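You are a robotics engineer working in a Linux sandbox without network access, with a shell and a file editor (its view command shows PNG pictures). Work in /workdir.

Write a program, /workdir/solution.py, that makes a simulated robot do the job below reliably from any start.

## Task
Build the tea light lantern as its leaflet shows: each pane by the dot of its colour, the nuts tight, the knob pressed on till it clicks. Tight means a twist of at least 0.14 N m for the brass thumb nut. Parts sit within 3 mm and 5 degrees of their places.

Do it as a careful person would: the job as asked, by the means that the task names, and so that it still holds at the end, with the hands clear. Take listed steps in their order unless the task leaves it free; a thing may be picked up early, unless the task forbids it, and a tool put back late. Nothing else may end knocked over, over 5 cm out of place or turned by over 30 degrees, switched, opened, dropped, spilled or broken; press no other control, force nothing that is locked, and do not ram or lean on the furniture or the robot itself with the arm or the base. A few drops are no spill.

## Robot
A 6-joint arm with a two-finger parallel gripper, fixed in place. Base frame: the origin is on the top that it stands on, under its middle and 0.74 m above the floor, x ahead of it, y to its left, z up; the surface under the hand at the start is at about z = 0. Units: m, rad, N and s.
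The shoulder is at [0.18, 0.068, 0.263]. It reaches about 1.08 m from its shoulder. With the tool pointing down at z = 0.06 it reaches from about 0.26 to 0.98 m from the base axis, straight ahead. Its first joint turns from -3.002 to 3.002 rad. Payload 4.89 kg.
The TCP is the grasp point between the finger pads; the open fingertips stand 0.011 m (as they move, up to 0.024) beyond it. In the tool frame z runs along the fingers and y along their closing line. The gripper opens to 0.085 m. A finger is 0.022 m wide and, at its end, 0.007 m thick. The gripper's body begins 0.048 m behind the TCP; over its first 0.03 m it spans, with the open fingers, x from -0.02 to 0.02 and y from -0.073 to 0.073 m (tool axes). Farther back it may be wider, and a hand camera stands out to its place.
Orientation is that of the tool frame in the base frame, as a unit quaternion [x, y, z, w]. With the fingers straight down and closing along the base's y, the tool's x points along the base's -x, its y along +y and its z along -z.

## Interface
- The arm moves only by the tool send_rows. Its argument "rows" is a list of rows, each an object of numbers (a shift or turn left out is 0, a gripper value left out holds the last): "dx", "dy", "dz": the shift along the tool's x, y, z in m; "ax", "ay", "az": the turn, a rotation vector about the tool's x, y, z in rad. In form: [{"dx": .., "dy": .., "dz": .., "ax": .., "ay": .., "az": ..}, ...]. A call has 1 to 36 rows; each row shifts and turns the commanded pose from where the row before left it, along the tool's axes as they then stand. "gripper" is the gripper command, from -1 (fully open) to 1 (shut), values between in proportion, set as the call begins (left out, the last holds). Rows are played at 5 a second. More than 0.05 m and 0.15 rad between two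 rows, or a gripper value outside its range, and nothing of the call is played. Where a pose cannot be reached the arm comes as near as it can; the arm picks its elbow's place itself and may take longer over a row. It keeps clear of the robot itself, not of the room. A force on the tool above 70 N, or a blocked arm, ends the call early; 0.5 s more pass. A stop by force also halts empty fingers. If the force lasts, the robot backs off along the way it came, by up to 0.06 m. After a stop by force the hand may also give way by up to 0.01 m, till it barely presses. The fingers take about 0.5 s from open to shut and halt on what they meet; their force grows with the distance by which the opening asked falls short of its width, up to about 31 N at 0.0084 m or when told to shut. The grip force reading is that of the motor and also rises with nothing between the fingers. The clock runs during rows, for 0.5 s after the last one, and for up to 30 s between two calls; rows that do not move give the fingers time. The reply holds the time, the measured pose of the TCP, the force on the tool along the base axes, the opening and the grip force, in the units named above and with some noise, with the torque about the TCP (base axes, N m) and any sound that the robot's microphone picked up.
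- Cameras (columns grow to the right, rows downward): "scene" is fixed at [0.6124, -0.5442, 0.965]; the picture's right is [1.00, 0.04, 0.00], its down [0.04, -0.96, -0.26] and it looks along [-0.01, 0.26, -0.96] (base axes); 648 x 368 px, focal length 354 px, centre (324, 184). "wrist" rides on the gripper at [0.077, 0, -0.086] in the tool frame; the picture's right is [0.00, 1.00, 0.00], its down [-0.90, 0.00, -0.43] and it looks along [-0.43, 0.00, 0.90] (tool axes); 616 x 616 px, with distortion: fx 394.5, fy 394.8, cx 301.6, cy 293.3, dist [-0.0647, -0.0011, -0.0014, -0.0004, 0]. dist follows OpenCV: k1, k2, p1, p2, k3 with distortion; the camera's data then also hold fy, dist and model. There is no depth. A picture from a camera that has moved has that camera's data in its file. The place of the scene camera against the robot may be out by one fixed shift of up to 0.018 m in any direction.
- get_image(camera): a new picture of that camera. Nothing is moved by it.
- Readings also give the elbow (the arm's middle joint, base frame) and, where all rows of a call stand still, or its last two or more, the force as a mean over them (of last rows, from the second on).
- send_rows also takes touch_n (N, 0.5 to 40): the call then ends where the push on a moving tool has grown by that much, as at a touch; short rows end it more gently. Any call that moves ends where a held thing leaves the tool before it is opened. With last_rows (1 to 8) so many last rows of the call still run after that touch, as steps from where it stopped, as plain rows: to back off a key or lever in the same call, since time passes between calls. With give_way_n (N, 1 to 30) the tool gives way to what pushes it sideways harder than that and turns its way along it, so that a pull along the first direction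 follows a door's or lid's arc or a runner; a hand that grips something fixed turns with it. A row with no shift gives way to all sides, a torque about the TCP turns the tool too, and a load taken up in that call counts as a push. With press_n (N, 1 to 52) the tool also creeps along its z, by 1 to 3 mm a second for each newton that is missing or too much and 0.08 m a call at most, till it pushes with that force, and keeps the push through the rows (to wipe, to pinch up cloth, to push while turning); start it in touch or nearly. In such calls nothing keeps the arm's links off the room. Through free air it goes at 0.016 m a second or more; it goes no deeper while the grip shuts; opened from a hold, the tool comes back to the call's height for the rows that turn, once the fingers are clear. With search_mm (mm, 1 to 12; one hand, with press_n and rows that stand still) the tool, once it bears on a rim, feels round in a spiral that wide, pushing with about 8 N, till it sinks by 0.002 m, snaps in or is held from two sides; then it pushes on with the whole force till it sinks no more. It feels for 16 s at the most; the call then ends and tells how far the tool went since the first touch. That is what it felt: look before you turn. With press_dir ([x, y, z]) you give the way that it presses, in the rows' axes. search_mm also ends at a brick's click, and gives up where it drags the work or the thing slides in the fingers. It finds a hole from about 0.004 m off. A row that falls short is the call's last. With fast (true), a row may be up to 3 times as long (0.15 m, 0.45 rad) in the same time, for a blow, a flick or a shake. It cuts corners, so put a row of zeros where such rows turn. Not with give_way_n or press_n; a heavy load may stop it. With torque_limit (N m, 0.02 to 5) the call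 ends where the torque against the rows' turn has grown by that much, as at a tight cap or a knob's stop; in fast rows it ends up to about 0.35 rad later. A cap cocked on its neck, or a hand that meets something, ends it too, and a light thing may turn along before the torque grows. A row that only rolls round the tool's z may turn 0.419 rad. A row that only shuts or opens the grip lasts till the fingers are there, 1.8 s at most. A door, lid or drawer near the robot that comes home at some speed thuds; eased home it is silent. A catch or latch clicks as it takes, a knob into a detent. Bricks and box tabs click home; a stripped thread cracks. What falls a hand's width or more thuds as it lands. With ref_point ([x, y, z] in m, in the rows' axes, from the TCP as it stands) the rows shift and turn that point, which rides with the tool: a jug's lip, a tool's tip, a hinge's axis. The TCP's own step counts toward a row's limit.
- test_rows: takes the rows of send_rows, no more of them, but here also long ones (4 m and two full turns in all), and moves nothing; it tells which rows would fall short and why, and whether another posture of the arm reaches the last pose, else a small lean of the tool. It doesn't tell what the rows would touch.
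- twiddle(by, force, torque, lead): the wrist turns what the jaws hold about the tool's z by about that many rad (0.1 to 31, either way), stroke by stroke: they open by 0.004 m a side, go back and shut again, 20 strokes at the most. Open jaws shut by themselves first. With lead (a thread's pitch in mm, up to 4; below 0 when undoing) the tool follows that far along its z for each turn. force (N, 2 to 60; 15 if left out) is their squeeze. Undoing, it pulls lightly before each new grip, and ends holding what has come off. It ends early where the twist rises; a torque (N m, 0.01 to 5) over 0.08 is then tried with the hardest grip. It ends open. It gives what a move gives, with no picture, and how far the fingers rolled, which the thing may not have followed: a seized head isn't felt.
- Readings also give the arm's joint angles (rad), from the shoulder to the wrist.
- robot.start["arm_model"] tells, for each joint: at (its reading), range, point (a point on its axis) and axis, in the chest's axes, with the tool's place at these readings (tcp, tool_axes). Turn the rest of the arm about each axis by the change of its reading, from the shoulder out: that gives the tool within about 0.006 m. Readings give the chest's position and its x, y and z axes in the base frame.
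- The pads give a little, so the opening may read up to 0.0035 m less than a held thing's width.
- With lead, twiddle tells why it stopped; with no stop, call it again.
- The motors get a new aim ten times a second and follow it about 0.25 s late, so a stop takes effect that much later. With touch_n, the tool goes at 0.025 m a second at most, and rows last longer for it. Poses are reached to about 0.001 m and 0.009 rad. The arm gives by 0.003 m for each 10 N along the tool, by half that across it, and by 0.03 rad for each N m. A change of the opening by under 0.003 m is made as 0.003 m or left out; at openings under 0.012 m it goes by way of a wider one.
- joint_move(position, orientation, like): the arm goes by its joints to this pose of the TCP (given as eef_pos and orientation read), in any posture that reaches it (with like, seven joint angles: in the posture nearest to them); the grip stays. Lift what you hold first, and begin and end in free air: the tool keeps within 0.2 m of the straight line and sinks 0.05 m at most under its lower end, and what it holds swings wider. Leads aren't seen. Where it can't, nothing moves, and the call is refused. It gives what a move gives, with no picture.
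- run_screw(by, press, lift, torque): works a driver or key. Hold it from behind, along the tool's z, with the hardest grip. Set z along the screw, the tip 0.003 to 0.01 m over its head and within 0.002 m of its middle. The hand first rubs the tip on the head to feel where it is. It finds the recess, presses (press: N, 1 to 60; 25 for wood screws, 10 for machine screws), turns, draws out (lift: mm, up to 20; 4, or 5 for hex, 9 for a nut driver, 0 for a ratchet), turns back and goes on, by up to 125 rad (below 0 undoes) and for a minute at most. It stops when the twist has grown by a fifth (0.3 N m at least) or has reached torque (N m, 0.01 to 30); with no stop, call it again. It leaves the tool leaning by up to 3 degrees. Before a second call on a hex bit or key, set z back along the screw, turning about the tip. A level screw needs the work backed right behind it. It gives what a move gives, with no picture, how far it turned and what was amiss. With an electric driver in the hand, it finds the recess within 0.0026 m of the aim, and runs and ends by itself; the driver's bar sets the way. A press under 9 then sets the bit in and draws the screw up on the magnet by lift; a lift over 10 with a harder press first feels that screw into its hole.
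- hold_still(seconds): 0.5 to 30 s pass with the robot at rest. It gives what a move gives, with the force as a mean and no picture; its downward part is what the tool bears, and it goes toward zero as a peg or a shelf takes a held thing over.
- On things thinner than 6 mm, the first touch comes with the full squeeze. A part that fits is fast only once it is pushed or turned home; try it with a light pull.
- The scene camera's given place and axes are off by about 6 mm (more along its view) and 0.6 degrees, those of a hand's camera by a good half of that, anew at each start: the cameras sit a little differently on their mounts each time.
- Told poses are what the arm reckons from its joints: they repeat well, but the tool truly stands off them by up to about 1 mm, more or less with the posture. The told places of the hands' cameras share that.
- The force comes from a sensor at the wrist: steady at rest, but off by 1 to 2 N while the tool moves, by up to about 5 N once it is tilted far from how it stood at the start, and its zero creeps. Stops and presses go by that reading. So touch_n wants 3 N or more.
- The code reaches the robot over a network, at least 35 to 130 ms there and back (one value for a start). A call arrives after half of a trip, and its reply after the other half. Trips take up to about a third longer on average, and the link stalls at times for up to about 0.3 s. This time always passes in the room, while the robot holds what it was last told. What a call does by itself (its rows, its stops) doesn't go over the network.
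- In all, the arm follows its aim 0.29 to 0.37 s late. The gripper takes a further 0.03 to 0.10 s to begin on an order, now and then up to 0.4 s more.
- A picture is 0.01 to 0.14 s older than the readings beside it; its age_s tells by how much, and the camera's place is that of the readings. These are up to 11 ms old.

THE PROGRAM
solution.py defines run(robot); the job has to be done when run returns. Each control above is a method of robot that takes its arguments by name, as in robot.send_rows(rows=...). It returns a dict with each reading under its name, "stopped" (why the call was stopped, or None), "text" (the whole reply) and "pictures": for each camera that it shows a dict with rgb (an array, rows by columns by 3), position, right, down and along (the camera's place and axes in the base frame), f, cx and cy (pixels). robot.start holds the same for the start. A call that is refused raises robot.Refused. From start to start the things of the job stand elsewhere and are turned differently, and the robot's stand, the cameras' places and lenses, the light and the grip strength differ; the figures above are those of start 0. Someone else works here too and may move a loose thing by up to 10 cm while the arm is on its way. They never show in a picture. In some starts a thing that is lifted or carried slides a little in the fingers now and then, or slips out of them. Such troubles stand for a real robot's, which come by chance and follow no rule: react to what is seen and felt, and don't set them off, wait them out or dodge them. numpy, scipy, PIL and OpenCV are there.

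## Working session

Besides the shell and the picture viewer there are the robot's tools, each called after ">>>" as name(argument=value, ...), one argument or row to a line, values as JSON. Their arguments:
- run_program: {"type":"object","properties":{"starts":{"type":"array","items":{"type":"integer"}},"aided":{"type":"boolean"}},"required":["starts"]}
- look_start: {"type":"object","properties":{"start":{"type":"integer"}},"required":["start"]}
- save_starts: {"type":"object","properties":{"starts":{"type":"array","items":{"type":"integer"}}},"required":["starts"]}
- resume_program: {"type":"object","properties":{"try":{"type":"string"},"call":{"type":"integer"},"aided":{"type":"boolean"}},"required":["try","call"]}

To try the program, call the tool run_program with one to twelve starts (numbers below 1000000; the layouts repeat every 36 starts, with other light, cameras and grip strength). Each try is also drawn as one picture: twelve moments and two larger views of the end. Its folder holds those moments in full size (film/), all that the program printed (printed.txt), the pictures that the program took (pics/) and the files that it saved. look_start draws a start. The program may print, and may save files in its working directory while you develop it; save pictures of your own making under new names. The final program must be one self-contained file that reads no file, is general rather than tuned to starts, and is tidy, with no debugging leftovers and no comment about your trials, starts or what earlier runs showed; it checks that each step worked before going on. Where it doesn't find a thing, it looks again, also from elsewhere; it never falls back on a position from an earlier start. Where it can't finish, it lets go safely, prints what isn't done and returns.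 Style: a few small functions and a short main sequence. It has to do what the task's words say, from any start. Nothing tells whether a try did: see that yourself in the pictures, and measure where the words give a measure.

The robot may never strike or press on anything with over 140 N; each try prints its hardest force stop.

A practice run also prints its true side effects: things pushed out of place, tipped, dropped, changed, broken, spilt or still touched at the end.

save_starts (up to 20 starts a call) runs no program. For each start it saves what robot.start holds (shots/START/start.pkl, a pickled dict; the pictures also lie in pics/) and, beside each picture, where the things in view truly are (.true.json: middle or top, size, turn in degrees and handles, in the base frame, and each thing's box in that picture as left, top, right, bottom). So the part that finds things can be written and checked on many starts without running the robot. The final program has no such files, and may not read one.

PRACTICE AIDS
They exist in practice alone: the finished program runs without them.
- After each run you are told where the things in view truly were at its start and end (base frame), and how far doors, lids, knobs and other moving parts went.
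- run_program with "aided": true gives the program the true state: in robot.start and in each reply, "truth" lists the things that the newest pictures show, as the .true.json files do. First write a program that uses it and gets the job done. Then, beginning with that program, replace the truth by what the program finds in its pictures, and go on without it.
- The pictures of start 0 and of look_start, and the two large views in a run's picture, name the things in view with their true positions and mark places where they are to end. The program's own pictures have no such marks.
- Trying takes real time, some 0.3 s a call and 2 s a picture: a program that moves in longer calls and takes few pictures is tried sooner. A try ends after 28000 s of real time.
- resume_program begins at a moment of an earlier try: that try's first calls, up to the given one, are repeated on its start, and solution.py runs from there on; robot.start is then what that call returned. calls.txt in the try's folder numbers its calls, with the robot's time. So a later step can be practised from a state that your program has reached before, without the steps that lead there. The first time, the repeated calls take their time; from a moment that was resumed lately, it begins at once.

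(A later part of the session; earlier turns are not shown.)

```bash
cd /workdir && cat src/e_bench*
```

```text
# ---------------------------------------------------------------- the bench

# The loose parts: how many there are of each and how high they stand before the work begins.
KIT = {FRAME: (1, 12), COWL: (1, 0), POST: (4, 0), **{pane: (1, 6) for pane in PANES},
       HOLDER: (1, 0), COASTER: (1, 0), TEA_LIGHT: (1, 0), NUT: (4, 0), KNOB: (1, 0)}
GOOD_FIT, FAIR_FIT, POOR_FIT = 0.42, 0.33, 0.24
HEADROOM = 28


class Bench:
    """The arm, its camera and what they know of the things on the table."""

    def __init__(self, robot):
        self.robot, self.arm = robot, Arm(robot)
        self.told_seat = inv(self.arm.pose) @ camera_pose(robot.start["pictures"]["wrist"])
        self.seat, self.wood = self.told_seat, WOOD
        self.lantern = Thing(Lantern(), flat(z=-1000))
        self.loose, self.racks, self.dots = [], {}, {}
        self.overview, self.bumps, self.inspected, self.faults = [], [], [], []
        self.held = self.hold = self.imprint = None
        self.origin = flat()

    def things(self, but=None):
        return [thing for thing in [self.lantern, *self.loose, *self.racks.values()] if thing is not but]

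    def lacking(self, part):
        """How many of a part are neither built in nor known on the table."""
        return KIT[part][0] - sum(thing.shape.part is part for thing in self.loose + self.lantern.shape.parts)

    def put(self, thing, place):
        """Notes where a loose thing is; a pane that stands in the rack tells where that is."""
        thing.pose = place
        if thing not in self.loose:
            self.loose.append(thing)
        if thing.shape in PANES and abs(place[2, 3] - KIT[thing.shape][1]) < 3:
            self.racks[thing.shape] = Thing(RACK, flat(*place[:2, 3], 0, yaw_of(place)))

    def forget(self, thing):
        """Gives up a loose thing's place; it may turn up anywhere now."""
        self.loose.remove(thing)
        self.inspected = []

    def look(self):
        reply = self.robot.get_image(camera="wrist")
        picture = reply["pictures"]["wrist"]
        view = View(picture, camera_pose(picture) @ inv(self.told_seat), self.seat, self.arm.gap, self.wood)
        if self.held:
            self.held.pose = view.tool @ self.hold
        snap(self, view, reply)  # dev
        return view

    def move(self, *goals, **options):
        """Moves the tool and tells whether it arrived; notices when a held thing is lost on the way."""
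        arrived = self.arm.move(*goals, **options)
        if not arrived: note("    stop", self.arm.pose[:3, 3], "gap", self.arm.gap, self.arm.reply["stopped"], self.arm.sounds[-30:])  # dev
        if self.held and (self.arm.empty() or "left the tool" in (self.arm.reply["stopped"] or "")):
            lost, self.held = self.held, None
            self.forget(lost)
            note("SLIP", lost.shape.name, "at", (self.arm.pose @ self.hold - self.origin)[:3, 3], self.arm.asked, self.arm.gap, self.arm.reply["grasp_force"])  # dev
            raise Trouble(f"the {lost.shape.name} slipped out of the fingers")
        return arrived

    def safe_height(self, way):
        """How high the tool has to be for the hand and its load to clear everything along a way."""
        load = apply(self.hold, self.held.shape.edges[:, :3]) if self.held else np.zeros((0, 3))
        poses = [way[0]] + [tool for start, end in zip(way, way[1:]) for tool in between(start, end, 2000, 0.3)]
        depths = [tool[2, 3] - np.vstack([hand_points(tool, 0), hand_points(tool, FULL_GAP), apply(tool, load)])[:, 2].min()
                  for tool in poses]
        return self.lantern.shape.top() + HEADROOM + max(depths)

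    def route(self, goal):
        """Waypoints to a pose over the top of everything, or None where the arm cannot go there."""
        start = self.arm.aim
        if not reachable(goal):
            return None
        if norm(goal[:2, 3] - start[:2, 3]) < 15 and norm(turn_of(inv(goal) @ start)) < 0.15:
            return [goal] if self.arm.can_pass(goal) else None
        turn = wrap(bearing(goal[:2, 3]) - bearing(start[:2, 3]))
        middle = bearing(start[:2, 3]) + turn / 2
        for detour in ([], [pointing(heading(middle) * 520 + UP * max(start[2, 3], goal[2, 3]), middle)],
                       [flat(yaw=turn / 3) @ start], [flat(yaw=-turn / 3) @ goal],
                       [flat(yaw=turn / 3) @ start, pointing(heading(middle) * 560, middle)]):
            height = self.safe_height([start, *detour, goal])
            way = [raised(tool, max(0, height - tool[2, 3])) for tool in (start, *detour, goal)] + [goal]
            if self.arm.can_pass(*way):
                return way
        return None

    def travel(self, goal):
        way = self.route(goal)
        return way is not None and self.move(*way)

    def look_at(self, point, distance, yaw, leans=(-15, 0, -30, 15, 30)):
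        """A picture with a point a little above its middle, from the first lean that the arm can take."""
        for lean in leans:
            tool = pointing((0, 0, 0), yaw, lean * DEG)
            tool[:3, 3] = point - apply(tool @ self.seat, (0, -0.12 * distance, distance))
            if self.travel(raised(tool, max(0, self.safe_height([tool]) - tool[2, 3]))):
                return self.look()
        note("    no view of", point, distance, yaw)  # dev
        return None

    def find_base(self, guess):
        """Looks for the base, beginning at a bearing and going on to both sides."""
        for turn in (0, 25, -25, 55, -55, 90, -90, 125, -125):
            yaw = guess + turn * DEG
            if not self.travel(pointing(heading(yaw) * 480 + UP * 380, yaw)):
                continue
            view = self.look()
            for spot in itertools.islice(spots([view], BASE, heading(yaw) * 650, 500, 0), 2):
                place, score = search([view], self.lantern.shape, flat(*spot), 25)
                if FAIR_FIT < score < 0.55 and (closer := self.look_at(spot, 380, bearing(spot))):
                    place, score = search([closer], self.lantern.shape, place, 25)
                note("base", place[:2, 3], score)  # dev
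                if score > (GOOD_FIT if self.dots else 0.55):
                    return place
        raise Trouble("the base was not found")

    def study_base(self):
        """Looks at the base from all round: that gives the camera's seat, the wood's tone and the dots."""
        top = apply(self.lantern.pose, UP * PLATE_TOP)
        ways = [(0, -15), (-75, 10), (-160, -15), (60, 10), (130, -15)]
        views = [self.look_at(top, 285, bearing(top) + yaw * DEG, (lean, 0, -25)) for yaw, lean in ways]
        views = [view for view in views if view]
        if len(views) < 3:
            raise Trouble("the base could not be seen from all round")
        correction, place = calibrate(views, self.lantern.pose)
        for view in views:
            view.pose = view.tool @ self.seat @ correction
        note("seat", correction[:3, 3], turn_of(correction) * 1000, place[:3, 3], yaw_of(place) / DEG, [match([view], BASE, place, 0)[1] for view in views])  # dev
        if min(match([view], BASE, place, 0)[1] for view in views) < 0.5:
            raise Trouble("the base could not be measured")
        self.seat, self.lantern.pose = self.seat @ correction, flat(*place[:3, 3], yaw_of(place))
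        change = tone(views, place, np.vstack([circle(radius) for radius in (115, 135, 155)]), 0)
        for view in views:
            view.tones -= change
        self.wood, self.overview = self.wood + change, [view.table_only() for view in views]
        tones = np.array([tone(views, place, circle(3, DOT * x, DOT * y, 8), PLATE_TOP)[1:] for x, y in SIDES])
        order = min(itertools.permutations(DOT_TONES), key=lambda names: norm(tones - [DOT_TONES[n] for n in names]))
        self.dots = {colour: side for side, colour in enumerate(order)}

    def locate_lantern(self, view):
        """Measures where the lantern stands now; looks for it where it has been moved."""
        before = self.lantern.pose
        place, score = locate([view], self.lantern.shape, before, self.loose, 5)
        note("  lantern", (inv(before) @ place)[:3, 3], yaw_of(inv(before) @ place) / DEG, score)  # dev
        if score > POOR_FIT:
            self.lantern.pose = place
            return
        show(view, self.lantern.shape, place)  # dev
        self.lantern.pose = nearest_turn(self.find_base(bearing(before[:2, 3])), before, BASE.period)
        raise Trouble("the lantern had been moved")

    def survey(self, shift=0):
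        """Pictures of the whole work area."""
        yaw, distance = bearing(self.lantern.pose[:2, 3]), norm(self.lantern.pose[:2, 3])
        stations = [(distance + 130, -150, 10), (distance / 2 + 170, -150, -10), (290, -130, -25),
                    (290, 130, -25), (distance / 2 + 170, 150, -10), (distance + 130, 150, 10)]
        views = [self.look_at(heading(yaw) * (ahead - shift) + heading(yaw + PI / 2) * (aside - shift), 450, yaw,
                              (lean, lean - 15, lean + 15)) for ahead, aside, lean in stations]
        views = [view for view in views if view]
        self.overview[5:11] = [view.table_only() for view in views]
        return views

    def look_round(self, point, distance, turns):
        """Pictures of a place from several sides."""
        views = [self.look_at(point, distance, bearing(point) + turn, (lean, -10, -25, 20, 35)) for turn, lean in turns]
        views = [view for view in views if view]
        self.overview[11:] = self.overview[11:][-5:] + [view.table_only() for view in views]
        return views

    def is_new(self, point):
        """Whether a point belongs to no known thing."""
        return (all(thing.distance(point) > 0 for thing in self.things())
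                and all(thing.distance([*point[:2], thing.middle()[2]]) > 3 for thing in self.loose))

    def candidates(self, views, shapes, levels, centre, span):
        """The new things of these shapes that the pictures may show, each with its fit; the best comes first."""
        found = []
        for shape, level in {(shape, level) for shape in shapes for level in (KIT[shape.part][1], *levels)}:
            leads = (spot for spot in spots(views, shape, centre, span, level) if self.is_new(spot + UP * shape.height / 2))
            for spot in itertools.islice(leads, self.lacking(shape.part) + 2):
                if nearest := facing(views, spot + UP * shape.height / 2):
                    place, score = search(nearest, shape, flat(*spot), max(10, shape.radius / 2), self.things())
                    if score > POOR_FIT and has_colour(nearest, shape, place):
                        found.append((score, Thing(shape, place)))
        found.sort(key=lambda pair: -pair[0])
        note("candidates", *["%s t%d %s %.2f;" % (t.shape.name, t.shape.tilt, t.pose[:3, 3].round(), s) for s, t in found[:24]])  # dev
        return found

    def accept(self, candidates):
        for score, thing in candidates:
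            if score > GOOD_FIT and self.lacking(thing.shape.part) and self.is_new(thing.middle()):
                note("accept", thing.shape.name, thing.shape.tilt, thing.pose[:3, 3], yaw_of(thing.pose) / DEG, score)  # dev
                self.put(thing, thing.pose)

    def missing(self):
        """The parts that are neither built in nor known on the table, in every way that they may lie."""
        return [shape for shape in [*KIT, *FALLEN] if self.lacking(shape.part)]

    def inspect(self, point, before):
        """Looks closely at a place for a missing part. A post that lies there has its foot towards where it was before."""
        self.inspected.append(point)
        views = self.look_round(point, 220, [(-1.6, 10), (0, -10), (1.2, 10)])
        candidates = self.candidates(views, self.missing(), (0, 6, 12, 20), point, 70) if len(views) > 1 else []
        for _, thing in candidates:
            if thing.shape is LYING_POST:
                thing.pose = nearest_turn(thing.pose, flat(yaw=bearing(thing.pose[:2, 3] - before[:2])), PI)
            if thing.shape is FRAME:
                thing.pose = refine(views, FRAME, thing.pose, (3, 3, 4, 0.1, 0.1, 0.05), self.things(), reaches=(8, 6, 4, 3, 2))
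        self.accept(candidates)

    def seek(self, views):
        """Follows up what may be a missing part in pictures from afar."""
        for _, thing in self.candidates(views, self.missing(), (20,), self.lantern.pose[:3, 3], 560)[:12]:
            point = thing.middle()
            if self.lacking(thing.shape.part) and self.is_new(point) and all(
                    norm((point - seen)[:2]) > 25 for seen in self.inspected):
                self.inspect(point, self.origin[:3, 3])

    def take_stock(self):
        """Finds the parts as they have been laid out."""
        views = self.survey()
        for shape in KIT:
            self.accept(self.candidates(views, [shape], (), self.lantern.pose[:3, 3], 560))
        self.seek(views)

    def recognise(self, views, thing, reach):
        """Measures a loose thing anew; forgets it where the pictures do not show it at its place."""
        place, score = locate(views, thing.shape, thing.pose, self.things(but=thing), reach)
        note("  see", thing.shape.name, (inv(thing.pose) @ place)[:3, 3], turn_of(inv(thing.pose) @ place) / DEG, score, colour_share(views, thing.shape.colour, apply(place, thing.shape.inside))[0].mean())  # dev
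        show(views[0], thing.shape, place)  # dev
        if score > (FAIR_FIT if has_colour(views, thing.shape, place) else 0.5):
            self.put(thing, place)
            return True
        self.forget(thing)
        return False

    def review(self, point):
        """Looks at a place from two sides, and brings up to date what is known of the things round it."""
        point = np.array([*point[:2], 20])
        views = self.look_round(point, 340, [(-0.6, -10), (0.6, -10)])
        for thing in list(self.loose):
            if norm(thing.middle() - point) < 150 and len(facing(views, thing.middle())) == 2:
                self.recognise(views, thing, 8)
        self.seek(views)

    def find(self, part):
        """A loose one of a part: one that stands if there is any, and of those the most convenient."""
        for shift in (0, 80, -80, None):
            known = [thing for thing in self.loose if thing.shape.part is part]
            if known:
                return min(known, key=lambda thing: (thing.shape.tilt, abs(norm(thing.pose[:2, 3]) - 600)))
            if shift is not None:
                self.seek(self.survey(shift))
        raise Trouble(f"no {part.name} was found")
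```

```bash
cd /workdir && cat src/f_work*
```

```text
# ---------------------------------------------------------------- choosing grasps and places

FRAME_WALL = 45.8
SPIRAL = [(0, 0), (0, 1.1), (0, -1.1), (1.2, 0), (-1.2, 0), *circle(2.1, count=8)]


def clearance(points, things):
    """How near the points come to any of the things."""
    gaps = [30.0]
    for thing in things:
        near = norm(points[:, :2] - thing.pose[:2, 3], axis=1) < thing.shape.radius + 30
        gaps.extend(thing.distance(points[near]))
    return min(gaps)


def doubt(points, views):
    """Grows with the points behind which no picture has shown the bare table; those near the table count most."""
    points = points[points[:, 2] < 250][::3]
    unseen = colour_share(views, "table", points)[0] == 0
    return 4 * np.average(unseen, weights=np.where(points[:, 2] < 120, 3, 1)) + np.log1p(unseen @ (points[:, 2] < 40))


def strain(tool):
    """Grows as a pose nears the end of the arm's range or the robot's own body."""
    first, roll, spare = posture(tool)
    wrist = norm((tool[:2, 3] - WRIST_TO_TCP * tool[:2, 2]) - (FIRST_AXIS, 0))
    return abs(roll) / 8 + max(0, 295 - wrist) / 4 + max(0, -1.88 - first) * 40 + max(0, 10 - spare) / 5


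def grasp_at(shape, x, y, lean):
    """The tool pose that grips a shape at a spot, with a lean."""
    width, tips, corners = shape.grip
    return pointing((x, y, max(tips, corners + 11 * abs(np.sin(lean)))), 0, lean) @ flat(z=-fingertip(width))


def grasps(thing):
    """Tool poses that would hold a thing, with the opening on the way in; a lean, a narrow or an off-centre one costs."""
    shape = thing.shape
    yaws = np.arange(0, 2 * PI, PI if shape in (*PANES, LYING_POST) else PI / 2 if shape.period else PI / 12)
    places = {FRAME: [(0, FRAME_WALL), (0, -FRAME_WALL)], LYING_POST: [(x, 0) for x in range(-30, 31, 15)]}
    tight = 18 if shape in PANES else 9
    for lean, yaw, (x, y), (spare, shift) in itertools.product(
            np.arange(-60, 61, 6) * DEG, yaws, places.get(shape, [(0, 0)]), {(18, 0), (tight, 0), (tight, 5), (tight, -5)}):
        x += shift - np.clip(lean * 25, -14, 14) * (shape in PANES)
        tool = thing.pose @ flat(yaw=yaw) @ grasp_at(shape, x, y, lean)
        yield 12 * abs(lean) + (18 - spare) / 4 + abs(shift) / 2, (tool, shape.grip[0] + spare)


def placings(bench, shape, hold, seat):
    """The turns in which a thing held like this can be set on its seat; the best comes first."""
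    if shape is NUT and (tilt_of(hold) < PI - 3 * DEG or abs(hold[0, 3]) > 2.5):
        return []
    found = []
    first = 0 if shape.period else -yaw_of(inv(hold))
    for yaw in first + np.arange(0, 2 * PI, shape.period or PI / 4):
        tool = bench.lantern.pose @ seat @ flat(yaw=yaw) @ inv(hold)
        if reachable(tool) and reachable(raised(tool, 140 - seat[2, 3])):
            room = clearance(hand_points(tool, shape.grip[0] + 8), [bench.lantern])
            if room > 1.2:
                found.append((max(0, 5 - room) + strain(tool), yaw))
    return [seat @ flat(yaw=yaw) for _, yaw in sorted(found)]


@functools.cache
def tipped_back(shape, degrees):
    return Tipped(shape.part, shape.tilt - degrees, shape.waist, shape.grip[0])


def overturns(shape, hold):
    """A fallen thing's shape and hold after turns about the pads that bring it to its next rest; the greatest first."""
    for degrees, yaw in itertools.product((0, 5, 10, 15), (0,) if shape.period else yaw_of(inv(hold)) + np.array((0, PI))):
        after = tipped_back(shape, min(shape.tilt, 90) - (degrees // 3 if shape.part is POST else degrees))
        new_hold = hold @ flat(yaw=yaw) @ shape.rest @ inv(after.rest)
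        palm = apply(inv(new_hold), HAND_BODY)
        tips = apply(inv(new_hold), np.vstack(fingers(round(shape.grip[0]))))
        if palm[:, 2].min() > 4 and tips[:, 2].min() > -1.5 and tilt_of(new_hold) > PI - 66 * DEG:
            yield after, new_hold


def sequel(bench, shape, hold, seat):
    """What it costs later on to hold a thing like this."""
    if not shape.tilt:
        return 0 if placings(bench, shape, hold, seat) else 6
    for after, new_hold in overturns(shape, hold):
        return 8 * (PI - tilt_of(new_hold)) ** 2 + (after.tilt % 90) / 4
    return 20


def sight_line(bench, tool, thing):
    """Points on the way from the camera to a thing."""
    return np.linspace((tool @ bench.seat)[:3, 3], thing.middle(), 16)


def blocked_before(bench, tool):
    """How often the fingers have met something in about this pose."""
    return sum(norm((tool - bump)[:3, 3]) < 30 and abs(tool[:3, 1] @ bump[:3, 1]) > 0.9 for bump in bench.bumps)


def plan_grasp(bench, thing, seat):
    """The best grasp that the arm can get to, its opening, and the way to the pose from which to look first."""
    def judge(tool, opening):
        if not (reachable(tool) and reachable(raised(tool, bench.lantern.shape.top() + HEADROOM))):
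            return None
        points = hand_points(tool, opening)
        room = min(clearance(points, others), clearance(apply(tool, HAND_BODY), others) - 6)
        if room < 1 or points[:, 2].min() < 0.5:
            return None
        hidden = sum(max(0, 10 - clearance(sight_line(bench, raised(tool, z), thing), others)) for z in (0, 80))
        return (doubt(points, bench.overview) + max(0, 12 - room) / 5 + hidden / 8 * (thing.shape not in PANES)
                + strain(tool) + 5 * blocked_before(bench, tool) + sequel(bench, thing.shape, inv(tool) @ thing.pose, seat))

    others = bench.things(but=thing)
    for tool, opening in itertools.islice(best_first(list(grasps(thing)), judge), 60):
        way = bench.route(raised(tool, 80))
        if way and bench.arm.can_pass(*way, tool):
            note("grasp", thing.shape.name, thing.shape.tilt, tool[:3, 3], "posture", np.array(posture(tool)), "lean", (PI - tilt_of(tool)) / DEG, "way", len(way), "opening", opening, "hold x", (inv(tool) @ thing.pose)[0, 3])  # dev
            return tool, opening, way
    raise Trouble(f"the {thing.shape.name} is out of reach")


def free_places(bench):
    """Poses on the bare table at which the held thing can be put down and taken up again; the best comes first."""
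    def judge(place):
        cost = 0
        for tool in (place @ inv(bench.hold), place @ grasp_at(shape, 0, 0, -min(shape.tilt, 90) * DEG / 2)):
            points = hand_points(tool, shape.grip[0] + 18)
            room = clearance(points, others)
            if room < 5 or points[:, 2].min() < -5 or not reachable(tool) or not reachable(raised(tool, 140)):
                return None
            cost += 2 * doubt(points, bench.overview) + (30 - room) / 10 + strain(tool)
        return cost

    shape, others, options = bench.held.shape, bench.things(but=bench.held), []
    middle = bearing(bench.lantern.pose[:2, 3])
    turns = np.arange(0, 2 * PI, PI / 4) if shape.tilt or tilt_of(bench.hold) < PI - 0.3 else (0,)
    for distance, yaw in itertools.product(range(370, 800, 30), middle + np.arange(-0.84, 0.85, 0.06)):
        spot = heading(yaw) * distance
        rings = np.array([circle(radius, *spot[:2], 16) for radius in (8, shape.radius, shape.radius + 20, shape.radius + 55)])
        rings = np.dstack([rings, np.zeros((4, 16))])
        bare = colour_share(bench.overview, "table", rings)[0] > 0.25
        if bare[:3].all() and clearance(rings[:3].reshape(-1, 3) + UP * 5, others) > 10:
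            cost = norm(spot - bench.arm.pose[:3, 3]) / 300 + 4 * (1 - bare[3].mean())
            options += [(cost, (flat(*spot, yaw + turn + PI - yaw_of(inv(bench.hold))),)) for turn in turns]
    return [place for place, in itertools.islice(best_first(options, judge), 12)]


# ---------------------------------------------------------------- handling

def approach(bench, thing, seat):
    """Goes over a loose thing and measures it from there; gives the tool pose for the grasp and the opening."""
    shape, planned = thing.shape, thing.pose
    tool, opening, way = plan_grasp(bench, thing, seat)
    if not bench.move(*way, gripper=-1.0):
        raise Trouble(f"the way to the {shape.name} was blocked")
    views = []
    for aside in (45, -45) if shape in PANES else (0,):
        if aside:
            bench.move(way[-1] @ flat(y=aside, z=-20))
        views.append(bench.look())
    if not bench.recognise(views, thing, 8):
        raise Trouble(f"the {shape.name} has gone from its place")
    if abs(yaw_of(inv(planned) @ thing.pose)) > 0.3:
        return approach(bench, thing, seat)
    return thing.pose @ inv(planned) @ tool, opening


def pick(bench, thing, seat):
    """Takes a loose thing, after a last look with the fingers round it, and lifts it."""
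    arm, shape = bench.arm, thing.shape
    width, tips, _ = shape.grip
    tool, opening = approach(bench, thing, seat)
    arm.grip(opening)
    bench.move(raised(tool, 80))
    arrived = bench.move(raised(tool, shape.height - tips + 8), step=5, touch_n=6)
    arm.settle()
    if not (arrived and bench.move(tool, step=4, touch_n=6)):
        bench.bumps.append(tool)
        raise Trouble(f"the fingers met something beside the {shape.name}")
    arm.settle()
    if shape not in PANES:
        before = thing.pose
        if not bench.recognise([bench.look()], thing, 5) or norm((thing.pose - before)[:3, 3]) > 3:
            raise Trouble(f"the {shape.name} has gone from its place")
    arm.grip(width - (2 if shape is TEA_LIGHT else 5))
    note("  closed", width, arm.asked, arm.gap, arm.reply["grasp_force"])  # dev
    if arm.empty() or arm.gap > width + (1.2 if shape is NUT else 2.5):
        arm.grip(opening)
        bench.forget(thing)
        raise Trouble(f"the fingers did not close on the {shape.name} as they should")
    take_hold(bench, thing)
    bench.move(raised(arm.aim, 25), step=8)


def take_hold(bench, thing):
    """Measures how the fingers have closed on a thing."""
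    view, shape = bench.look(), thing.shape
    place = view.tool @ squared(shape, inv(view.tool) @ thing.pose)
    if shape not in PANES:
        along_pads = flat(*place[:3, 3], bearing(view.tool[:3, 1]) + PI / 2)
        place = refine([view], shape, place, (2, 0, 0, 0, 0, 0), bench.things(but=thing), along_pads)
    note("  hold moved", view.tool[:3, :3].T @ (place - thing.pose)[:3, 3], turn_of(inv(thing.pose) @ place) / DEG, match([view], shape, place, 0)[1])  # dev
    bench.held, bench.hold, bench.origin = thing, inv(view.tool) @ place, place
    bench.imprint = Imprint(view, shape, place)


def squared(shape, hold):
    """A hold as the shut pads enforce it: midway between them, with its faces flat on them."""
    closing = np.round(hold[1, :3]) if shape.period else unit(hold[1, :3] * (1, 1, 0))
    pads = flat(z=12)
    hold = pads @ pose(turn=swing(hold[:3, :3] @ closing, np.array([0, 1.0, 0]))) @ inv(pads) @ hold
    hold[1, 3] = np.sign(hold[1, 3]) * FRAME_WALL * (shape is FRAME)
    return hold


def check_hold(bench, view):
    """Notices where the held thing has slid in the fingers."""
    hold, score = follow(view, bench.imprint, bench.hold)
    slide = view.tool[:3, :3] @ (hold - bench.hold)[:3, 3]
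    note("  hold", (hold - bench.hold)[:3, 3], turn_of(hold @ inv(bench.hold)) / DEG, score, "gap", bench.arm.gap)  # dev
    show(view, bench.held.shape, view.tool @ hold)  # dev
    if score > GOOD_FIT and (norm(slide[:2]) > 1.3 or abs(slide[2]) > 2):
        note("  SLID")  # dev
        bench.hold = hold
    bench.held.pose = view.tool @ bench.hold


def line_up(bench, goal):
    """Brings the held thing's foot exactly to a pose."""
    arm = bench.arm
    bench.move(goal @ inv(bench.hold), step=15)
    for _ in range(5):
        miss = (goal - arm.pose @ bench.hold)[:3, 3]
        if abs(miss[:2]).max() < 0.58:
            break
        bench.move(pose(np.round(miss) * (1, 1, 0)) @ arm.aim)
    note("  miss", miss, _)  # dev


def foot_height(bench):
    return (bench.arm.pose @ bench.hold)[2, 3] - bench.lantern.pose[2, 3]


def lower(bench, height, step, force):
    """Lowers the held thing's foot to a height; tells whether it got there without touching."""
    depth = foot_height(bench) - height
    arrived = depth < 0.5 or bench.move(raised(bench.arm.aim, -depth), step=step, touch_n=force)
    note("  lower", height, arrived, "foot", (inv(bench.lantern.pose) @ bench.arm.pose @ bench.hold)[:3, 3], np.array(bench.arm.reply["ft_force"]))  # dev
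    return arrived


def sink(bench, entry, floor):
    """Feels the held thing in past an entry and down onto a floor; tells whether it rests there.

    A pane may have slid down in the fingers unseen, so it may come to rest early.
    """
    early = 26 if bench.held.shape in PANES else 2.3
    if lower(bench, max(entry - 4, floor + 1), 1, 4) and lower(bench, floor + 6, 3.5, 6):
        lower(bench, floor - 6, 1, 6)
    if floor + 1.5 < foot_height(bench) < max(entry - 3, floor + 4):
        lower(bench, floor - 6, 1, 10)
    return -2.3 < foot_height(bench) - floor < early


def sight(bench):
    view = bench.look()
    if bench.held.shape not in PANES:
        check_hold(bench, view)
    bench.locate_lantern(view)


def insert(bench, seat, entry):
    """Sets the held thing on its seat, feeling round in a spiral where it catches on the rim."""
    shape = bench.held.shape
    over = raised(seat, entry + 5 - seat[2, 3])
    high = raised(seat, bench.lantern.shape.top() + HEADROOM - seat[2, 3])
    if not bench.travel(bench.lantern.pose @ high @ inv(bench.hold)):
        raise Trouble("the way to the lantern was blocked")
    sight(bench)
    bench.move(bench.lantern.pose @ high @ inv(bench.hold))
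    if shape in PANES:
        line_up(bench, bench.lantern.pose @ raised(over, 25))
    if not bench.move(bench.lantern.pose @ raised(over, 3) @ inv(bench.hold), step=4, touch_n=5):
        raise Trouble(f"the {shape.name} met something over the lantern")
    for attempt, offset in enumerate(SPIRAL[:5] if shape in PANES else SPIRAL):
        if attempt % 3 == 0:
            sight(bench)
        line_up(bench, bench.lantern.pose @ over @ flat(*offset))
        if sink(bench, entry, seat[2, 3]):
            return
        stuck_inside = shape in PANES and foot_height(bench) < entry - 20
        bench.move(raised(bench.arm.aim, entry + 5 - foot_height(bench)), step=8)
        if stuck_inside:
            break
    raise Trouble(f"the {shape.name} would not go into its place")


def release(bench):
    """Opens the fingers a little and draws them up, clear of the thing."""
    thing, bench.held = bench.held, None
    thing.pose = bench.arm.pose @ bench.hold
    bench.arm.grip(thing.shape.grip[0] + 8)
    bench.move(raised(bench.arm.aim, 10), raised(bench.arm.aim, 70))
    bench.arm.grip(FULL_GAP)


def touch_down(bench, places):
    """Lowers the held thing onto the first of the places that the arm can get to, and gives that place."""
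    for place in places:
        way = bench.route(raised(place, 90) @ inv(bench.hold))
        if way and bench.arm.can_pass(*way, place @ inv(bench.hold)):
            note("touch down", bench.held.shape.name, bench.held.shape.tilt, place[:3, 3], "lean", 180 - tilt_of(bench.hold) / DEG)  # dev
            if bench.move(*way) and lower(bench, place[2, 3] + 30, 5, 6):
                line_up(bench, raised(place, 30))
                if lower(bench, place[2, 3] + 6, 3, 5):
                    lower(bench, place[2, 3] - 12, 1, 5)
                return place
    raise Trouble(f"there is no place to put the {bench.held.shape.name} down")


def set_down(bench):
    """Puts the held thing on the bare table, or a pane back into its rack."""
    thing = bench.held
    place = touch_down(bench, [bench.origin] if thing.shape in PANES else free_places(bench) + [bench.origin])
    release(bench)
    thing.pose = flat(*thing.pose[:2, 3], place[2, 3], yaw_of(place))


def stand_up(bench):
    """Turns the held, fallen thing towards upright as far as the hand can, puts it down and sees how it comes to rest."""
    thing = bench.held
    for shape, hold in [*overturns(thing.shape, bench.hold), (thing.shape, bench.hold)]:
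        thing.shape, bench.hold = shape, hold
        if places := free_places(bench):
            break
    touch_down(bench, places)
    release(bench)
    bench.forget(thing)
    bench.inspect(thing.middle(), apply(thing.pose, (-100, 0, 0)))
    if bench.lacking(thing.shape.part):
        bench.review(thing.middle())


def square_up(bench):
    """Stands the held pane on the table between loose fingers and grips it anew, straight from above."""
    arm, shape = bench.arm, bench.held.shape
    place = flat(*touch_down(bench, free_places(bench))[:3, 3], bearing(arm.aim[:3, 1]) - PI / 2)
    thing, bench.held = bench.held, None
    arm.grip(12)
    bench.move(place @ grasp_at(shape, 0, 0, 0), step=4, turn_step=0.06)
    arm.settle()
    arm.grip(0)
    view = bench.look()
    place = view.tool @ squared(shape, inv(view.tool) @ place)
    place = max((place @ flat(x) for x in np.arange(-14, 14, 0.5)), key=lambda trial: match([view], PANE_CORNER, trial, 0)[1])
    place = refine([view], PANE_CORNER, place, (1, 0, 0, 0, 0, 0))
    note("  squared up", (inv(view.tool) @ place)[:3, 3], match([view], PANE_CORNER, place, 0)[1], len(view.edges(PANE_CORNER, place)[0]))  # dev
    bench.held, bench.hold = thing, inv(view.tool) @ place
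    bench.move(raised(arm.aim, 30), step=8)


def regrip(bench):
    shape = bench.held.shape
    (stand_up if shape is not shape.part else square_up if shape in PANES else set_down)(bench)


def feel_top(bench, seat):
    """Feels with the shut fingers whether the pane on a seat is all the way down."""
    arm = bench.arm
    top = bench.lantern.pose @ raised(seat, PANES[0].height)
    tool = min((top @ flat(yaw=yaw) @ pointing((0, 3.5, fingertip(0)), 0) for yaw in (0, PI)),
               key=lambda tool: norm(turn_of(inv(arm.aim) @ tool)))
    arm.grip(0)
    bench.move(raised(tool, 45))
    if bench.move(raised(tool, 5), step=4, touch_n=10):
        bench.move(raised(tool, -6), step=1, touch_n=4)
    height = (arm.pose - tool)[2, 3]
    note("  top", height)  # dev
    bench.move(raised(tool, 60))
    arm.grip(FULL_GAP)
    return abs(height) < 3


def press_home(bench, seat):
    """Presses on the knob with the shut fingers, harder each time; tells whether it clicked."""
    arm = bench.arm
    top = bench.lantern.pose @ raised(seat, KNOB.height + fingertip(0))
    tool = min((pointing(top[:3, 3], yaw_of(top) + yaw) for yaw in (0, PI)), key=strain)
    arm.grip(0)
    if not bench.travel(raised(tool, 12)):
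        raise Trouble("the way to the knob was blocked")
    arm.settle()
    bench.move(raised(tool, -5), step=1.5, touch_n=4)
    for force in (12, 22, 32, 42, 50):
        if "snap" not in arm.sounds:
            arm.act(bench.robot.send_rows(rows=[{"dz": 0.0}] * 8, press_n=force))
            note("  press", force, arm.pose[2, 3] - tool[2, 3], arm.reply["ft_force"], arm.sounds)  # dev
    bench.move(raised(arm.aim, 70))
    arm.grip(FULL_GAP)
    return "snap" in arm.sounds


def screw_down(bench):
    """Turns the held nut down its rod until it is tight."""
    rolled = 0
    for _ in range(6):
        reply = bench.arm.act(bench.robot.twiddle(by=DEV_BY, force=15, torque=0.2, lead=1))
        rolled += reply["fingers rolled"]
        note("  twiddle", rolled, foot_height(bench), reply["stopped"], bench.arm.sounds)  # dev
        if DEV_BY < 20: return True  # dev
        if reply["stopped"] and "torque asked" in reply["stopped"]:
            return foot_height(bench) < NUT_SEAT + 2.5
    return False
```

```bash
cd /workdir && cat src/g_main* devhooks.py x_drop2.py
```

```text
# ---------------------------------------------------------------- the job

NUT_SEAT = 105
ATTEMPTS = 7


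def leaflet(dots):
    """The steps in their order: the part, its seat on the base and the height at which it begins to go in."""
    return [(COASTER, flat(z=17), 20), (HOLDER, flat(z=25.5), 30), (TEA_LIGHT, flat(z=27.5), 39),
            *[(POST, flat(x, y, 17, k * PI / 2), ROD_TOP) for k, (x, y) in enumerate(CORNERS)],
            *[(pane, flat(yaw=dots[pane.colour] * PI / 2) @ flat(ROD, 0, 20.5, PI / 2), 95) for pane in PANES],
            (FRAME, flat(z=95), ROD_TOP),
            *[(NUT, flat(*CORNERS[k], 111), ROD_TOP) for k in (0, 2, 1, 3)],
            (COWL, flat(z=98), 105), (KNOB, flat(z=141.5), 148)]


def get_bearings(bench):
    """Finds the base, starting where the scene camera looks, and then the loose parts."""
    scene = camera_pose(bench.robot.start["pictures"]["scene"])
    guess = bearing(scene[:3, 3] - scene[:3, 2] * scene[2, 3] / scene[2, 2])
    for attempts_left in (2, 1, 0):
        bench.lantern.pose = bench.find_base(guess)
        try:
            bench.study_base()
            break
        except Trouble:
            if not attempts_left:
                raise
    bench.take_stock()


def take(bench, part, seat):
    """Gets a part into the fingers so that it can be set on its seat; gives the seat in the turn that suits."""
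    for _ in range(6):
        if not bench.held:
            pick(bench, bench.find(part), seat)
        for turned_seat in placings(bench, part, bench.hold, seat) if bench.held.shape is part else []:
            if bench.route(bench.lantern.pose @ turned_seat @ inv(bench.hold)):
                return turned_seat
        regrip(bench)
    raise Trouble(f"no grasp of the {part.name} suits its place")


def fit_part(bench, shape, seat, entry):
    """One step of the leaflet."""
    seat = take(bench, shape, seat)
    note("  seat", seat[:3, 3], yaw_of(seat) / DEG)  # dev
    thing = bench.held
    bench.arm.sounds = ""
    insert(bench, seat, entry)
    done = True
    if shape is NUT:
        done, seat = screw_down(bench), raised(seat, NUT_SEAT - seat[2, 3])
    release(bench)
    bench.forget(thing)
    if shape in PANES:
        done = feel_top(bench, seat)
    if shape is KNOB:
        done = press_home(bench, seat)
    view = bench.look()
    place, score = match([view], shape, bench.lantern.pose @ seat, 2, others=bench.things())
    note("  left", done, (inv(bench.lantern.pose @ seat) @ place)[:3, 3], score, has_colour([view], shape, place))  # dev
    show(view, shape, place)  # dev
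    if score < POOR_FIT and not has_colour([view], shape, place):
        raise Trouble(f"the {shape.name} did not stay in its place")
    if not done:
        bench.faults.append(f"the {shape.name} is not home")
    bench.lantern.shape.add(shape, seat)


def recover(bench):
    """Makes a fresh start: a held thing is gripped anew; else the place of the trouble is looked at again."""
    if bench.held:
        regrip(bench)
    else:
        point = bench.arm.pose[:3, 3]
        bench.move(raised(bench.arm.aim, 70))
        bench.arm.grip(FULL_GAP)
        bench.review(point)


def carry_out(bench, step):
    """Does a step, with several fresh starts after trouble."""
    for attempt in range(ATTEMPTS):
        try:
            if attempt:
                recover(bench)
            return fit_part(bench, *step)
        except Trouble as trouble:
            note("TROUBLE", trouble)  # dev
            dev_trouble(bench, trouble)  # dev
            if attempt == ATTEMPTS - 1:
                raise


def withdraw(bench):
    """Puts down what is still held and takes the hand clear."""
    with contextlib.suppress(Trouble):
        if bench.held:
            set_down(bench)
    bench.arm.move(raised(bench.arm.aim, max(30, 260 - bench.arm.aim[2, 3])))


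def run(robot):
    bench = Bench(robot)
    dev_begin(bench)  # dev
    try:
        if not bench.dots:  # dev
            get_bearings(bench)
        checkpoint(bench)  # dev
        for step in leaflet(bench.dots)[len(bench.lantern.shape.parts):DEV_STOP]:
            carry_out(bench, step)
            checkpoint(bench)  # dev
    except (Trouble, robot.Refused) as trouble:
        bench.faults.append(f"{trouble}, so the lantern has only {len(bench.lantern.shape.parts)} of its parts")
    withdraw(bench)
    print("Not done: " + "; ".join(bench.faults) + "." if bench.faults else "The lantern is built.")


import pickle as _pk, time as _time, os as _os, glob as _glob
DEV_BY=4; DEV_STOP=99; DEV_RESUME=None
_log=[None]; _t0=_time.time(); _shown=[]; _bench=[None]; _count=[0]; _truth={}
def note(*a):
    if _log[0] is None: _log[0]=open('log.txt','w')
    def f(x):
        if isinstance(x,np.ndarray): return '['+' '.join('%.2f'%v if abs(v)<10 else '%.1f'%v for v in x.ravel())+']'
        if isinstance(x,(float,np.floating)): return '%.2f'%x
        if isinstance(x,(tuple,list)): return '('+' '.join(f(y) for y in x)+')'
        return str(x)[:110]
    t=_bench[0].arm.reply['t'] if _bench[0] else 0
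    print('%4.0f'%t,*map(f,a),file=_log[0],flush=True)
def snap(bench,v,reply):
    _bench[0]=bench; _count[0]+=1; v.number=_count[0]; tr=reply.get('truth')
    v.meta=dict(tool=v.tool,seat=bench.seat,gap=bench.arm.gap,wood=bench.wood,held=bench.held and bench.held.shape.name,hold=bench.hold,t=bench.arm.reply['t'],
        things=[(_key(t.shape),t.pose) for t in bench.loose+list(bench.racks.values())],lantern=bench.lantern.pose,parts=[(t.shape.name,t.pose) for t in bench.lantern.shape.parts],truth=tr)
    _pk.dump(v.meta,open('view%03d.pkl'%_count[0],'wb'))
    if tr and bench.held:
        c=[t for t in (tr['things'] if isinstance(tr,dict) else tr) if bench.held.shape.name in t['name'] and (bench.held.shape is not TEA_LIGHT or 'white' in t['name'])]
        if c and norm(np.array([t['centre'] for t in c])*1000-bench.held.middle(),axis=1).min()<40:
            m=apply(v.tool@bench.hold,UP*(14 if bench.held.shape is TEA_LIGHT else bench.held.shape.height/2)); t=min(c,key=lambda t:norm(np.array(t['centre'])*1000-m))
            note('    v%d truth-est (tool axes)'%v.number,v.tool[:3,:3].T@(np.array(t['centre'])*1000-m),'tilt',t['tilt'])
def show(view,shape,place,others=()):
    p=view.project(apply(place,view.edges(shape,place,others)[0])); q=view.project(apply(place,shape.edges[:,:3]))
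    c=(q.min(0)+q.max(0))/2; h=int(min(308,max(q.max(0)-q.min(0))/2+25)); lo=np.clip(c-h,0,616-2*h).astype(int); z=300/(2*h)
    im=cv2.resize(view.rgb[lo[1]:lo[1]+2*h,lo[0]:lo[0]+2*h,::-1],(300,300),interpolation=cv2.INTER_CUBIC if z>1 else cv2.INTER_AREA)
    for r in (p-lo+.5)*z-.5: cv2.circle(im,tuple(np.round(r*16).astype(int).tolist()),10,(255,255,0),-1,cv2.LINE_AA,4)
    cv2.putText(im,'%s v%d t%.0f'%(shape.name,view.number,_bench[0].arm.reply['t']),(3,14),0,.45,(0,255,0),1)
    _shown.append(1); cv2.imwrite('show%03d.jpg'%len(_shown),im)
_SH={s.name:s for s in [BASE,*KIT,RACK]}
def _key(s): return s.name if s.part is s else (s.name,s.tilt,s.waist,s.grip[0])
def _shape(k): return _SH[k] if isinstance(k,str) else ([s for s in FALLEN if _key(s)==k] or [Tipped(_SH[k[0]],*k[1:])])[0]
def checkpoint(bench):
    bench.robot.hold_still(seconds=0.5); n=len(bench.lantern.shape.parts)
    d=dict(seat=bench.seat,told_seat=bench.told_seat,wood=bench.wood,dots=bench.dots,base=bench.lantern.pose,aim=bench.arm.aim,pose=bench.arm.pose,t=bench.arm.reply['t'],
        racks=[(k.name,t.pose) for k,t in bench.racks.items()],loose=[(_key(t.shape),t.pose) for t in bench.loose],built=[(t.shape.name,t.pose) for t in bench.lantern.shape.parts],
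        overview=[getattr(v,'source',(None,v.number)) for v in bench.overview])
    _pk.dump(d,open('cp_%02d.pkl'%n,'wb')); note('CHECKPOINT',n,'real',_time.time()-_t0,'cpu',_time.process_time(),'MB',__import__('resource').getrusage(0).ru_maxrss//1000)
def dev_begin(b):
    _bench[0]=b; t=b.robot.start['t']
    if t<1: return
    best=[(abs(d['t']+.6-t)+norm(d['pose'][:3,3]-b.arm.pose[:3,3]),f,d) for f in _glob.glob('/workdir/runs/*/cp_[0-9][0-9].pkl') for d in [_pk.load(open(f,'rb'))]]
    e,path,d=min(best,key=lambda x:x[0]); note('RESUME',path,e); here=_os.path.dirname(path)
    b.arm.aim=d['aim']; b.seat,b.told_seat,b.wood,b.dots=d['seat'],d['told_seat'],d['wood'],d['dots']; b.lantern.pose=d['base']
    b.racks={_SH[n]:Thing(RACK,p) for n,p in d.get('racks',[])}
    for n,p in d['loose']: b.put(Thing(_shape(n),p),p)
    for n,p in d['built']: b.lantern.shape.add(_SH[n],p)
    for src,k in d['overview']:
        v=load_views(src or here,[k])[0]; v.source=(src or here,k); b.overview.append(v.table_only())
def dev_trouble(b,trouble):
    _count.append(1)
    if len(_count)>14 or str(trouble).startswith('no ') and str(trouble).endswith('found'): raise SystemExit('dev stop: %s'%trouble)
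    if 'slipped' in str(trouble): note(b.arm.reply['text'].replace('\n',' | ')[-89:])
def load_views(d,which=None):
    import json
    fs=[f for f in sorted(_glob.glob(d+'/pics/*_wrist.png'),key=lambda f:int(f.split('/')[-1].split('_')[0]))]; ps=sorted(_glob.glob(d+'/view*.pkl')); fs=fs[len(fs)-len(ps):]; out=[]
    last=_pk.load(open(ps[-1],'rb'))
    for k,(f,p) in enumerate(zip(fs,ps),1):
        if which is not None and k not in which: continue
        P=json.load(open(f[:-4]+'.json')); P['rgb']=cv2.imread(f)[:,:,::-1].copy(); m=_pk.load(open(p,'rb'))
        v=View(P,m['tool'],last['seat'],m['gap'],last['wood']); v.number=k; v.meta=m; v.things=[Thing(_shape(n),q) for n,q in m['things']]
        if 'lantern' in m:
            v.lantern=Thing(Lantern(),m['lantern'])
            for n,q in m['parts']: v.lantern.shape.add(_SH[n],q)
        out.append(v)
    return out
_SH['junk']=Shape('junk','none',[turned((20,0),(20,30))])


def dev_drop(bench, rng):
    thing = bench.held
    places = free_places(bench)
    if not places:
        raise Trouble("dev: no place")
    for place in places[min(len(places) - 1, rng.integers(0, 3)):]:
        tool = raised(place, rng.uniform(45, 80)) @ inv(bench.hold)
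        tool = tool @ pose(turn=(0, rng.choice((-1, 1)) * rng.uniform(0.35, 0.7), 0))
        if bench.travel(tool):
            break
    bench.held = None
    bench.forget(thing)
    bench.origin = place
    bench.arm.grip(thing.shape.grip[0] + 5)
    bench.robot.hold_still(seconds=1)


def dev_find(self, part):
    for shift in (0, 80):
        if self.lacking(part):
            self.seek(self.survey(shift))
    known = [thing for thing in self.loose if thing.shape.part is part]
    if not known:
        raise Trouble("dev: none")
    return min(known, key=lambda thing: (-thing.shape.tilt, -self.loose.index(thing)))


def run(robot):
    bench = Bench(robot)
    dev_begin(bench)
    get_bearings(bench)
    Bench.find = dev_find
    rng = np.random.default_rng(int(abs(bench.lantern.pose[0, 3]) * 10))
    steps = {s[0]: s for s in leaflet(bench.dots)}
    for shape in DEV_PARTS:
        shape = _SH[shape]
        for phase in ("drop", "fetch"):
            for attempt in range(4):
                try:
                    if attempt or phase == "fetch":
                        recover(bench)
                    take(bench, shape, steps[shape][1])
                    bench.look()
                    if phase == "drop":
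                        dev_drop(bench, rng)
                        note("DROPPED", shape.name)
                    else:
                        note("RESULT ok", shape.name, attempt, "cpu", _time.process_time())
                        set_down(bench)
                    break
                except Trouble as trouble:
                    note("TROUBLE", shape.name, trouble)
            else:
                note("RESULT failed", shape.name)
                break
            if bench.lacking(shape) and phase == "fetch":
                note("RESULT lost", shape.name)
                KIT[shape] = (KIT[shape][0] - bench.lacking(shape), KIT[shape][1])
        if bench.lacking(shape):
            KIT[shape] = (KIT[shape][0] - bench.lacking(shape), KIT[shape][1])
    withdraw(bench)
```

```bash
cd /workdir && for s in 0 7; do echo "== $s"; grep -nE "stop|TROUBLE|RESULT|DROPPED" runs/023_start$s/log.txt | cut -c1-190 | head -60; done
```

```text
== 0
53:  69 DROPPED nut
63: 117 TROUBLE nut the nut has gone from its place
73: 166 TROUBLE nut the nut has gone from its place
83: 211 TROUBLE nut the nut has gone from its place
93: 259 TROUBLE nut the nut has gone from its place
94: 259 RESULT failed nut
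113: 283 DROPPED post
140: 350     stop [463.9 -466.0 78.7] gap 19.90 stopped in row 9: the force on the tool changed by as much as was asked; the commanded pose now lies on the ro 
150: 390 RESULT ok post 0 cpu 98.37
167: 403     stop [481.6 -466.1 74.6] gap 19.90 stopped in row 10: the force on the tool changed by as much as was asked; the commanded pose now lies on the r 
187: 430 DROPPED nut
197: 480 TROUBLE nut the nut has gone from its place
207: 528 TROUBLE nut the nut has gone from its place
217: 574 TROUBLE nut the nut has gone from its place
227: 620 TROUBLE nut the nut has gone from its place
228: 620 RESULT failed nut
247: 643 DROPPED knob
274: 706     stop [556.5 -561.0 41.3] gap 24.20 stopped in row 8: the force on the tool changed by as much as was asked; the commanded pose now lies on the ro 
285: 840     stop [674.3 80.0 181.2] gap 85.00 stopped in row 5: the force on the tool passed its limit at 83 N (the readings are from after the stop); the c heard: thud, thud
286: 843     stop [687.3 69.8 187.6] gap 85.40 stopped in row 10: the force on the tool passed its limit at 70 N (the readings are from after the stop); the  heard: thud, thud
287: 844     stop [703.4 66.8 190.2] gap 85.00 stopped in row 6: the force on the tool passed its limit at 84 N (the readings are from after the stop); the c heard: thud, thud
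289: 850 TROUBLE knob dev: none
294: 949     stop [630.8 112.4 176.3] gap 85.40 stopped in row 6: the force on the tool passed its limit at 81 N (the readings are from after the stop); the c heard: thud, thud
297: 967     stop [766.0 9.60 170.1] gap 86.60 stopped in row 8: the force on the tool passed its limit at 112 N (the readings are from after the stop); the  heard: thud, thud
298: 968     stop [788.8 -17.8 173.8] gap 84.60 stopped in row 5: the force on the tool passed its limit at 97 N (the readings are from after the stop); the c heard: thud, thud
300: 970     stop [865.5 -73.8 178.8] gap 84.20 stopped in row 6: the force on the tool passed its limit at 81 N (the readings are from after the stop); the c heard: thud, thud
301: 973     stop [937.8 -142.2 181.0] gap 83.10 stopped in row 6: the force on the tool passed its limit at 74 N (the readings are from after the stop); the c heard: thud, thud
305:1022     stop [785.9 -33.6 181.2] gap 85.00 stopped in row 7: the force on the tool passed its limit at 82 N (the readings are from after the stop); the c heard: thud, thud
307:1028 TROUBLE knob dev: none
317:1206 TROUBLE knob dev: none
322:1288 TROUBLE knob dev: none
323:1288 RESULT failed knob
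== 7
52:  67 DROPPED nut
60: 112 TROUBLE nut the nut has gone from its place
69: 157 TROUBLE nut the nut has gone from its place
79: 215 TROUBLE nut the nut has gone from its place
88: 259 TROUBLE nut the nut has gone from its place
89: 259 RESULT failed nut
109: 280 DROPPED post
139: 350     stop [425.4 -277.3 40.2] gap 20.00 stopped in row 10: the force on the tool changed by as much as was asked; the commanded pose now lies on the r 
150: 386 RESULT ok post 0 cpu 96.40
167: 399     stop [442.1 -271.7 74.1] gap 20.00 stopped in row 9: the force on the tool changed by as much as was asked; the commanded pose now lies on the ro 
188: 423 DROPPED nut
197: 467 TROUBLE nut the fingers did not close on the nut as they should
206: 511 TROUBLE nut the nut has gone from its place
216: 554 TROUBLE nut the fingers did not close on the nut as they should
225: 600 TROUBLE nut the nut has gone from its place
226: 600 RESULT failed nut
245: 621 DROPPED knob
272: 688     stop [520.3 -540.3 33.9] gap 15.10 stopped in row 7: the force on the tool changed by as much as was asked; the commanded pose now lies on the ro 
284: 816 TROUBLE knob dev: none
295:1006     stop [778.8 -30.9 181.3] gap 85.70 stopped in row 7: the force on the tool passed its limit at 78 N (the readings are from after the stop); the c 
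296:1008     stop [791.7 -39.1 187.9] gap 80.80 stopped in row 8: the force on the tool passed its limit at 70 N (the readings are from after the stop); the c 
297:1010     stop [806.6 -41.9 193.9] gap 78.80 stopped in row 6: the force on the tool passed its limit at 86 N (the readings are from after the stop); the c 
299:1015 TROUBLE knob dev: none
306:1130     stop [746.5 -11.0 177.8] gap 85.70 stopped in row 8: the force on the tool passed its limit at 73 N (the readings are from after the stop); the c 
310:1195     stop [728.1 21.1 178.4] gap 80.50 stopped in row 5: the force on the tool passed its limit at 82 N (the readings are from after the stop); the c 
311:1197     stop [745.0 8.70 187.7] gap 72.00 stopped in row 9: the force on the tool passed its limit at 78 N (the readings are from after the stop); the c 
312:1199     stop [758.9 5.60 194.6] gap 66.80 stopped in row 5: the force on the tool passed its limit at 86 N (the readings are from after the stop); the c 
314:1204 TROUBLE knob dev: none
323:1380     stop [679.2 71.8 175.1] gap 85.10 stopped in row 4: the force on the tool passed its limit at 82 N (the readings are from after the stop); the c 
324:1382     stop [690.3 58.5 185.1] gap 82.10 stopped in row 7: the force on the tool passed its limit at 84 N (the readings are from after the stop); the c 
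325:1384     stop [703.9 52.0 193.3] gap 81.50 stopped in row 6: the force on the tool passed its limit at 85 N (the readings are from after the stop); the c 
327:1389 TROUBLE knob dev: none
328:1389 RESULT failed knob
```

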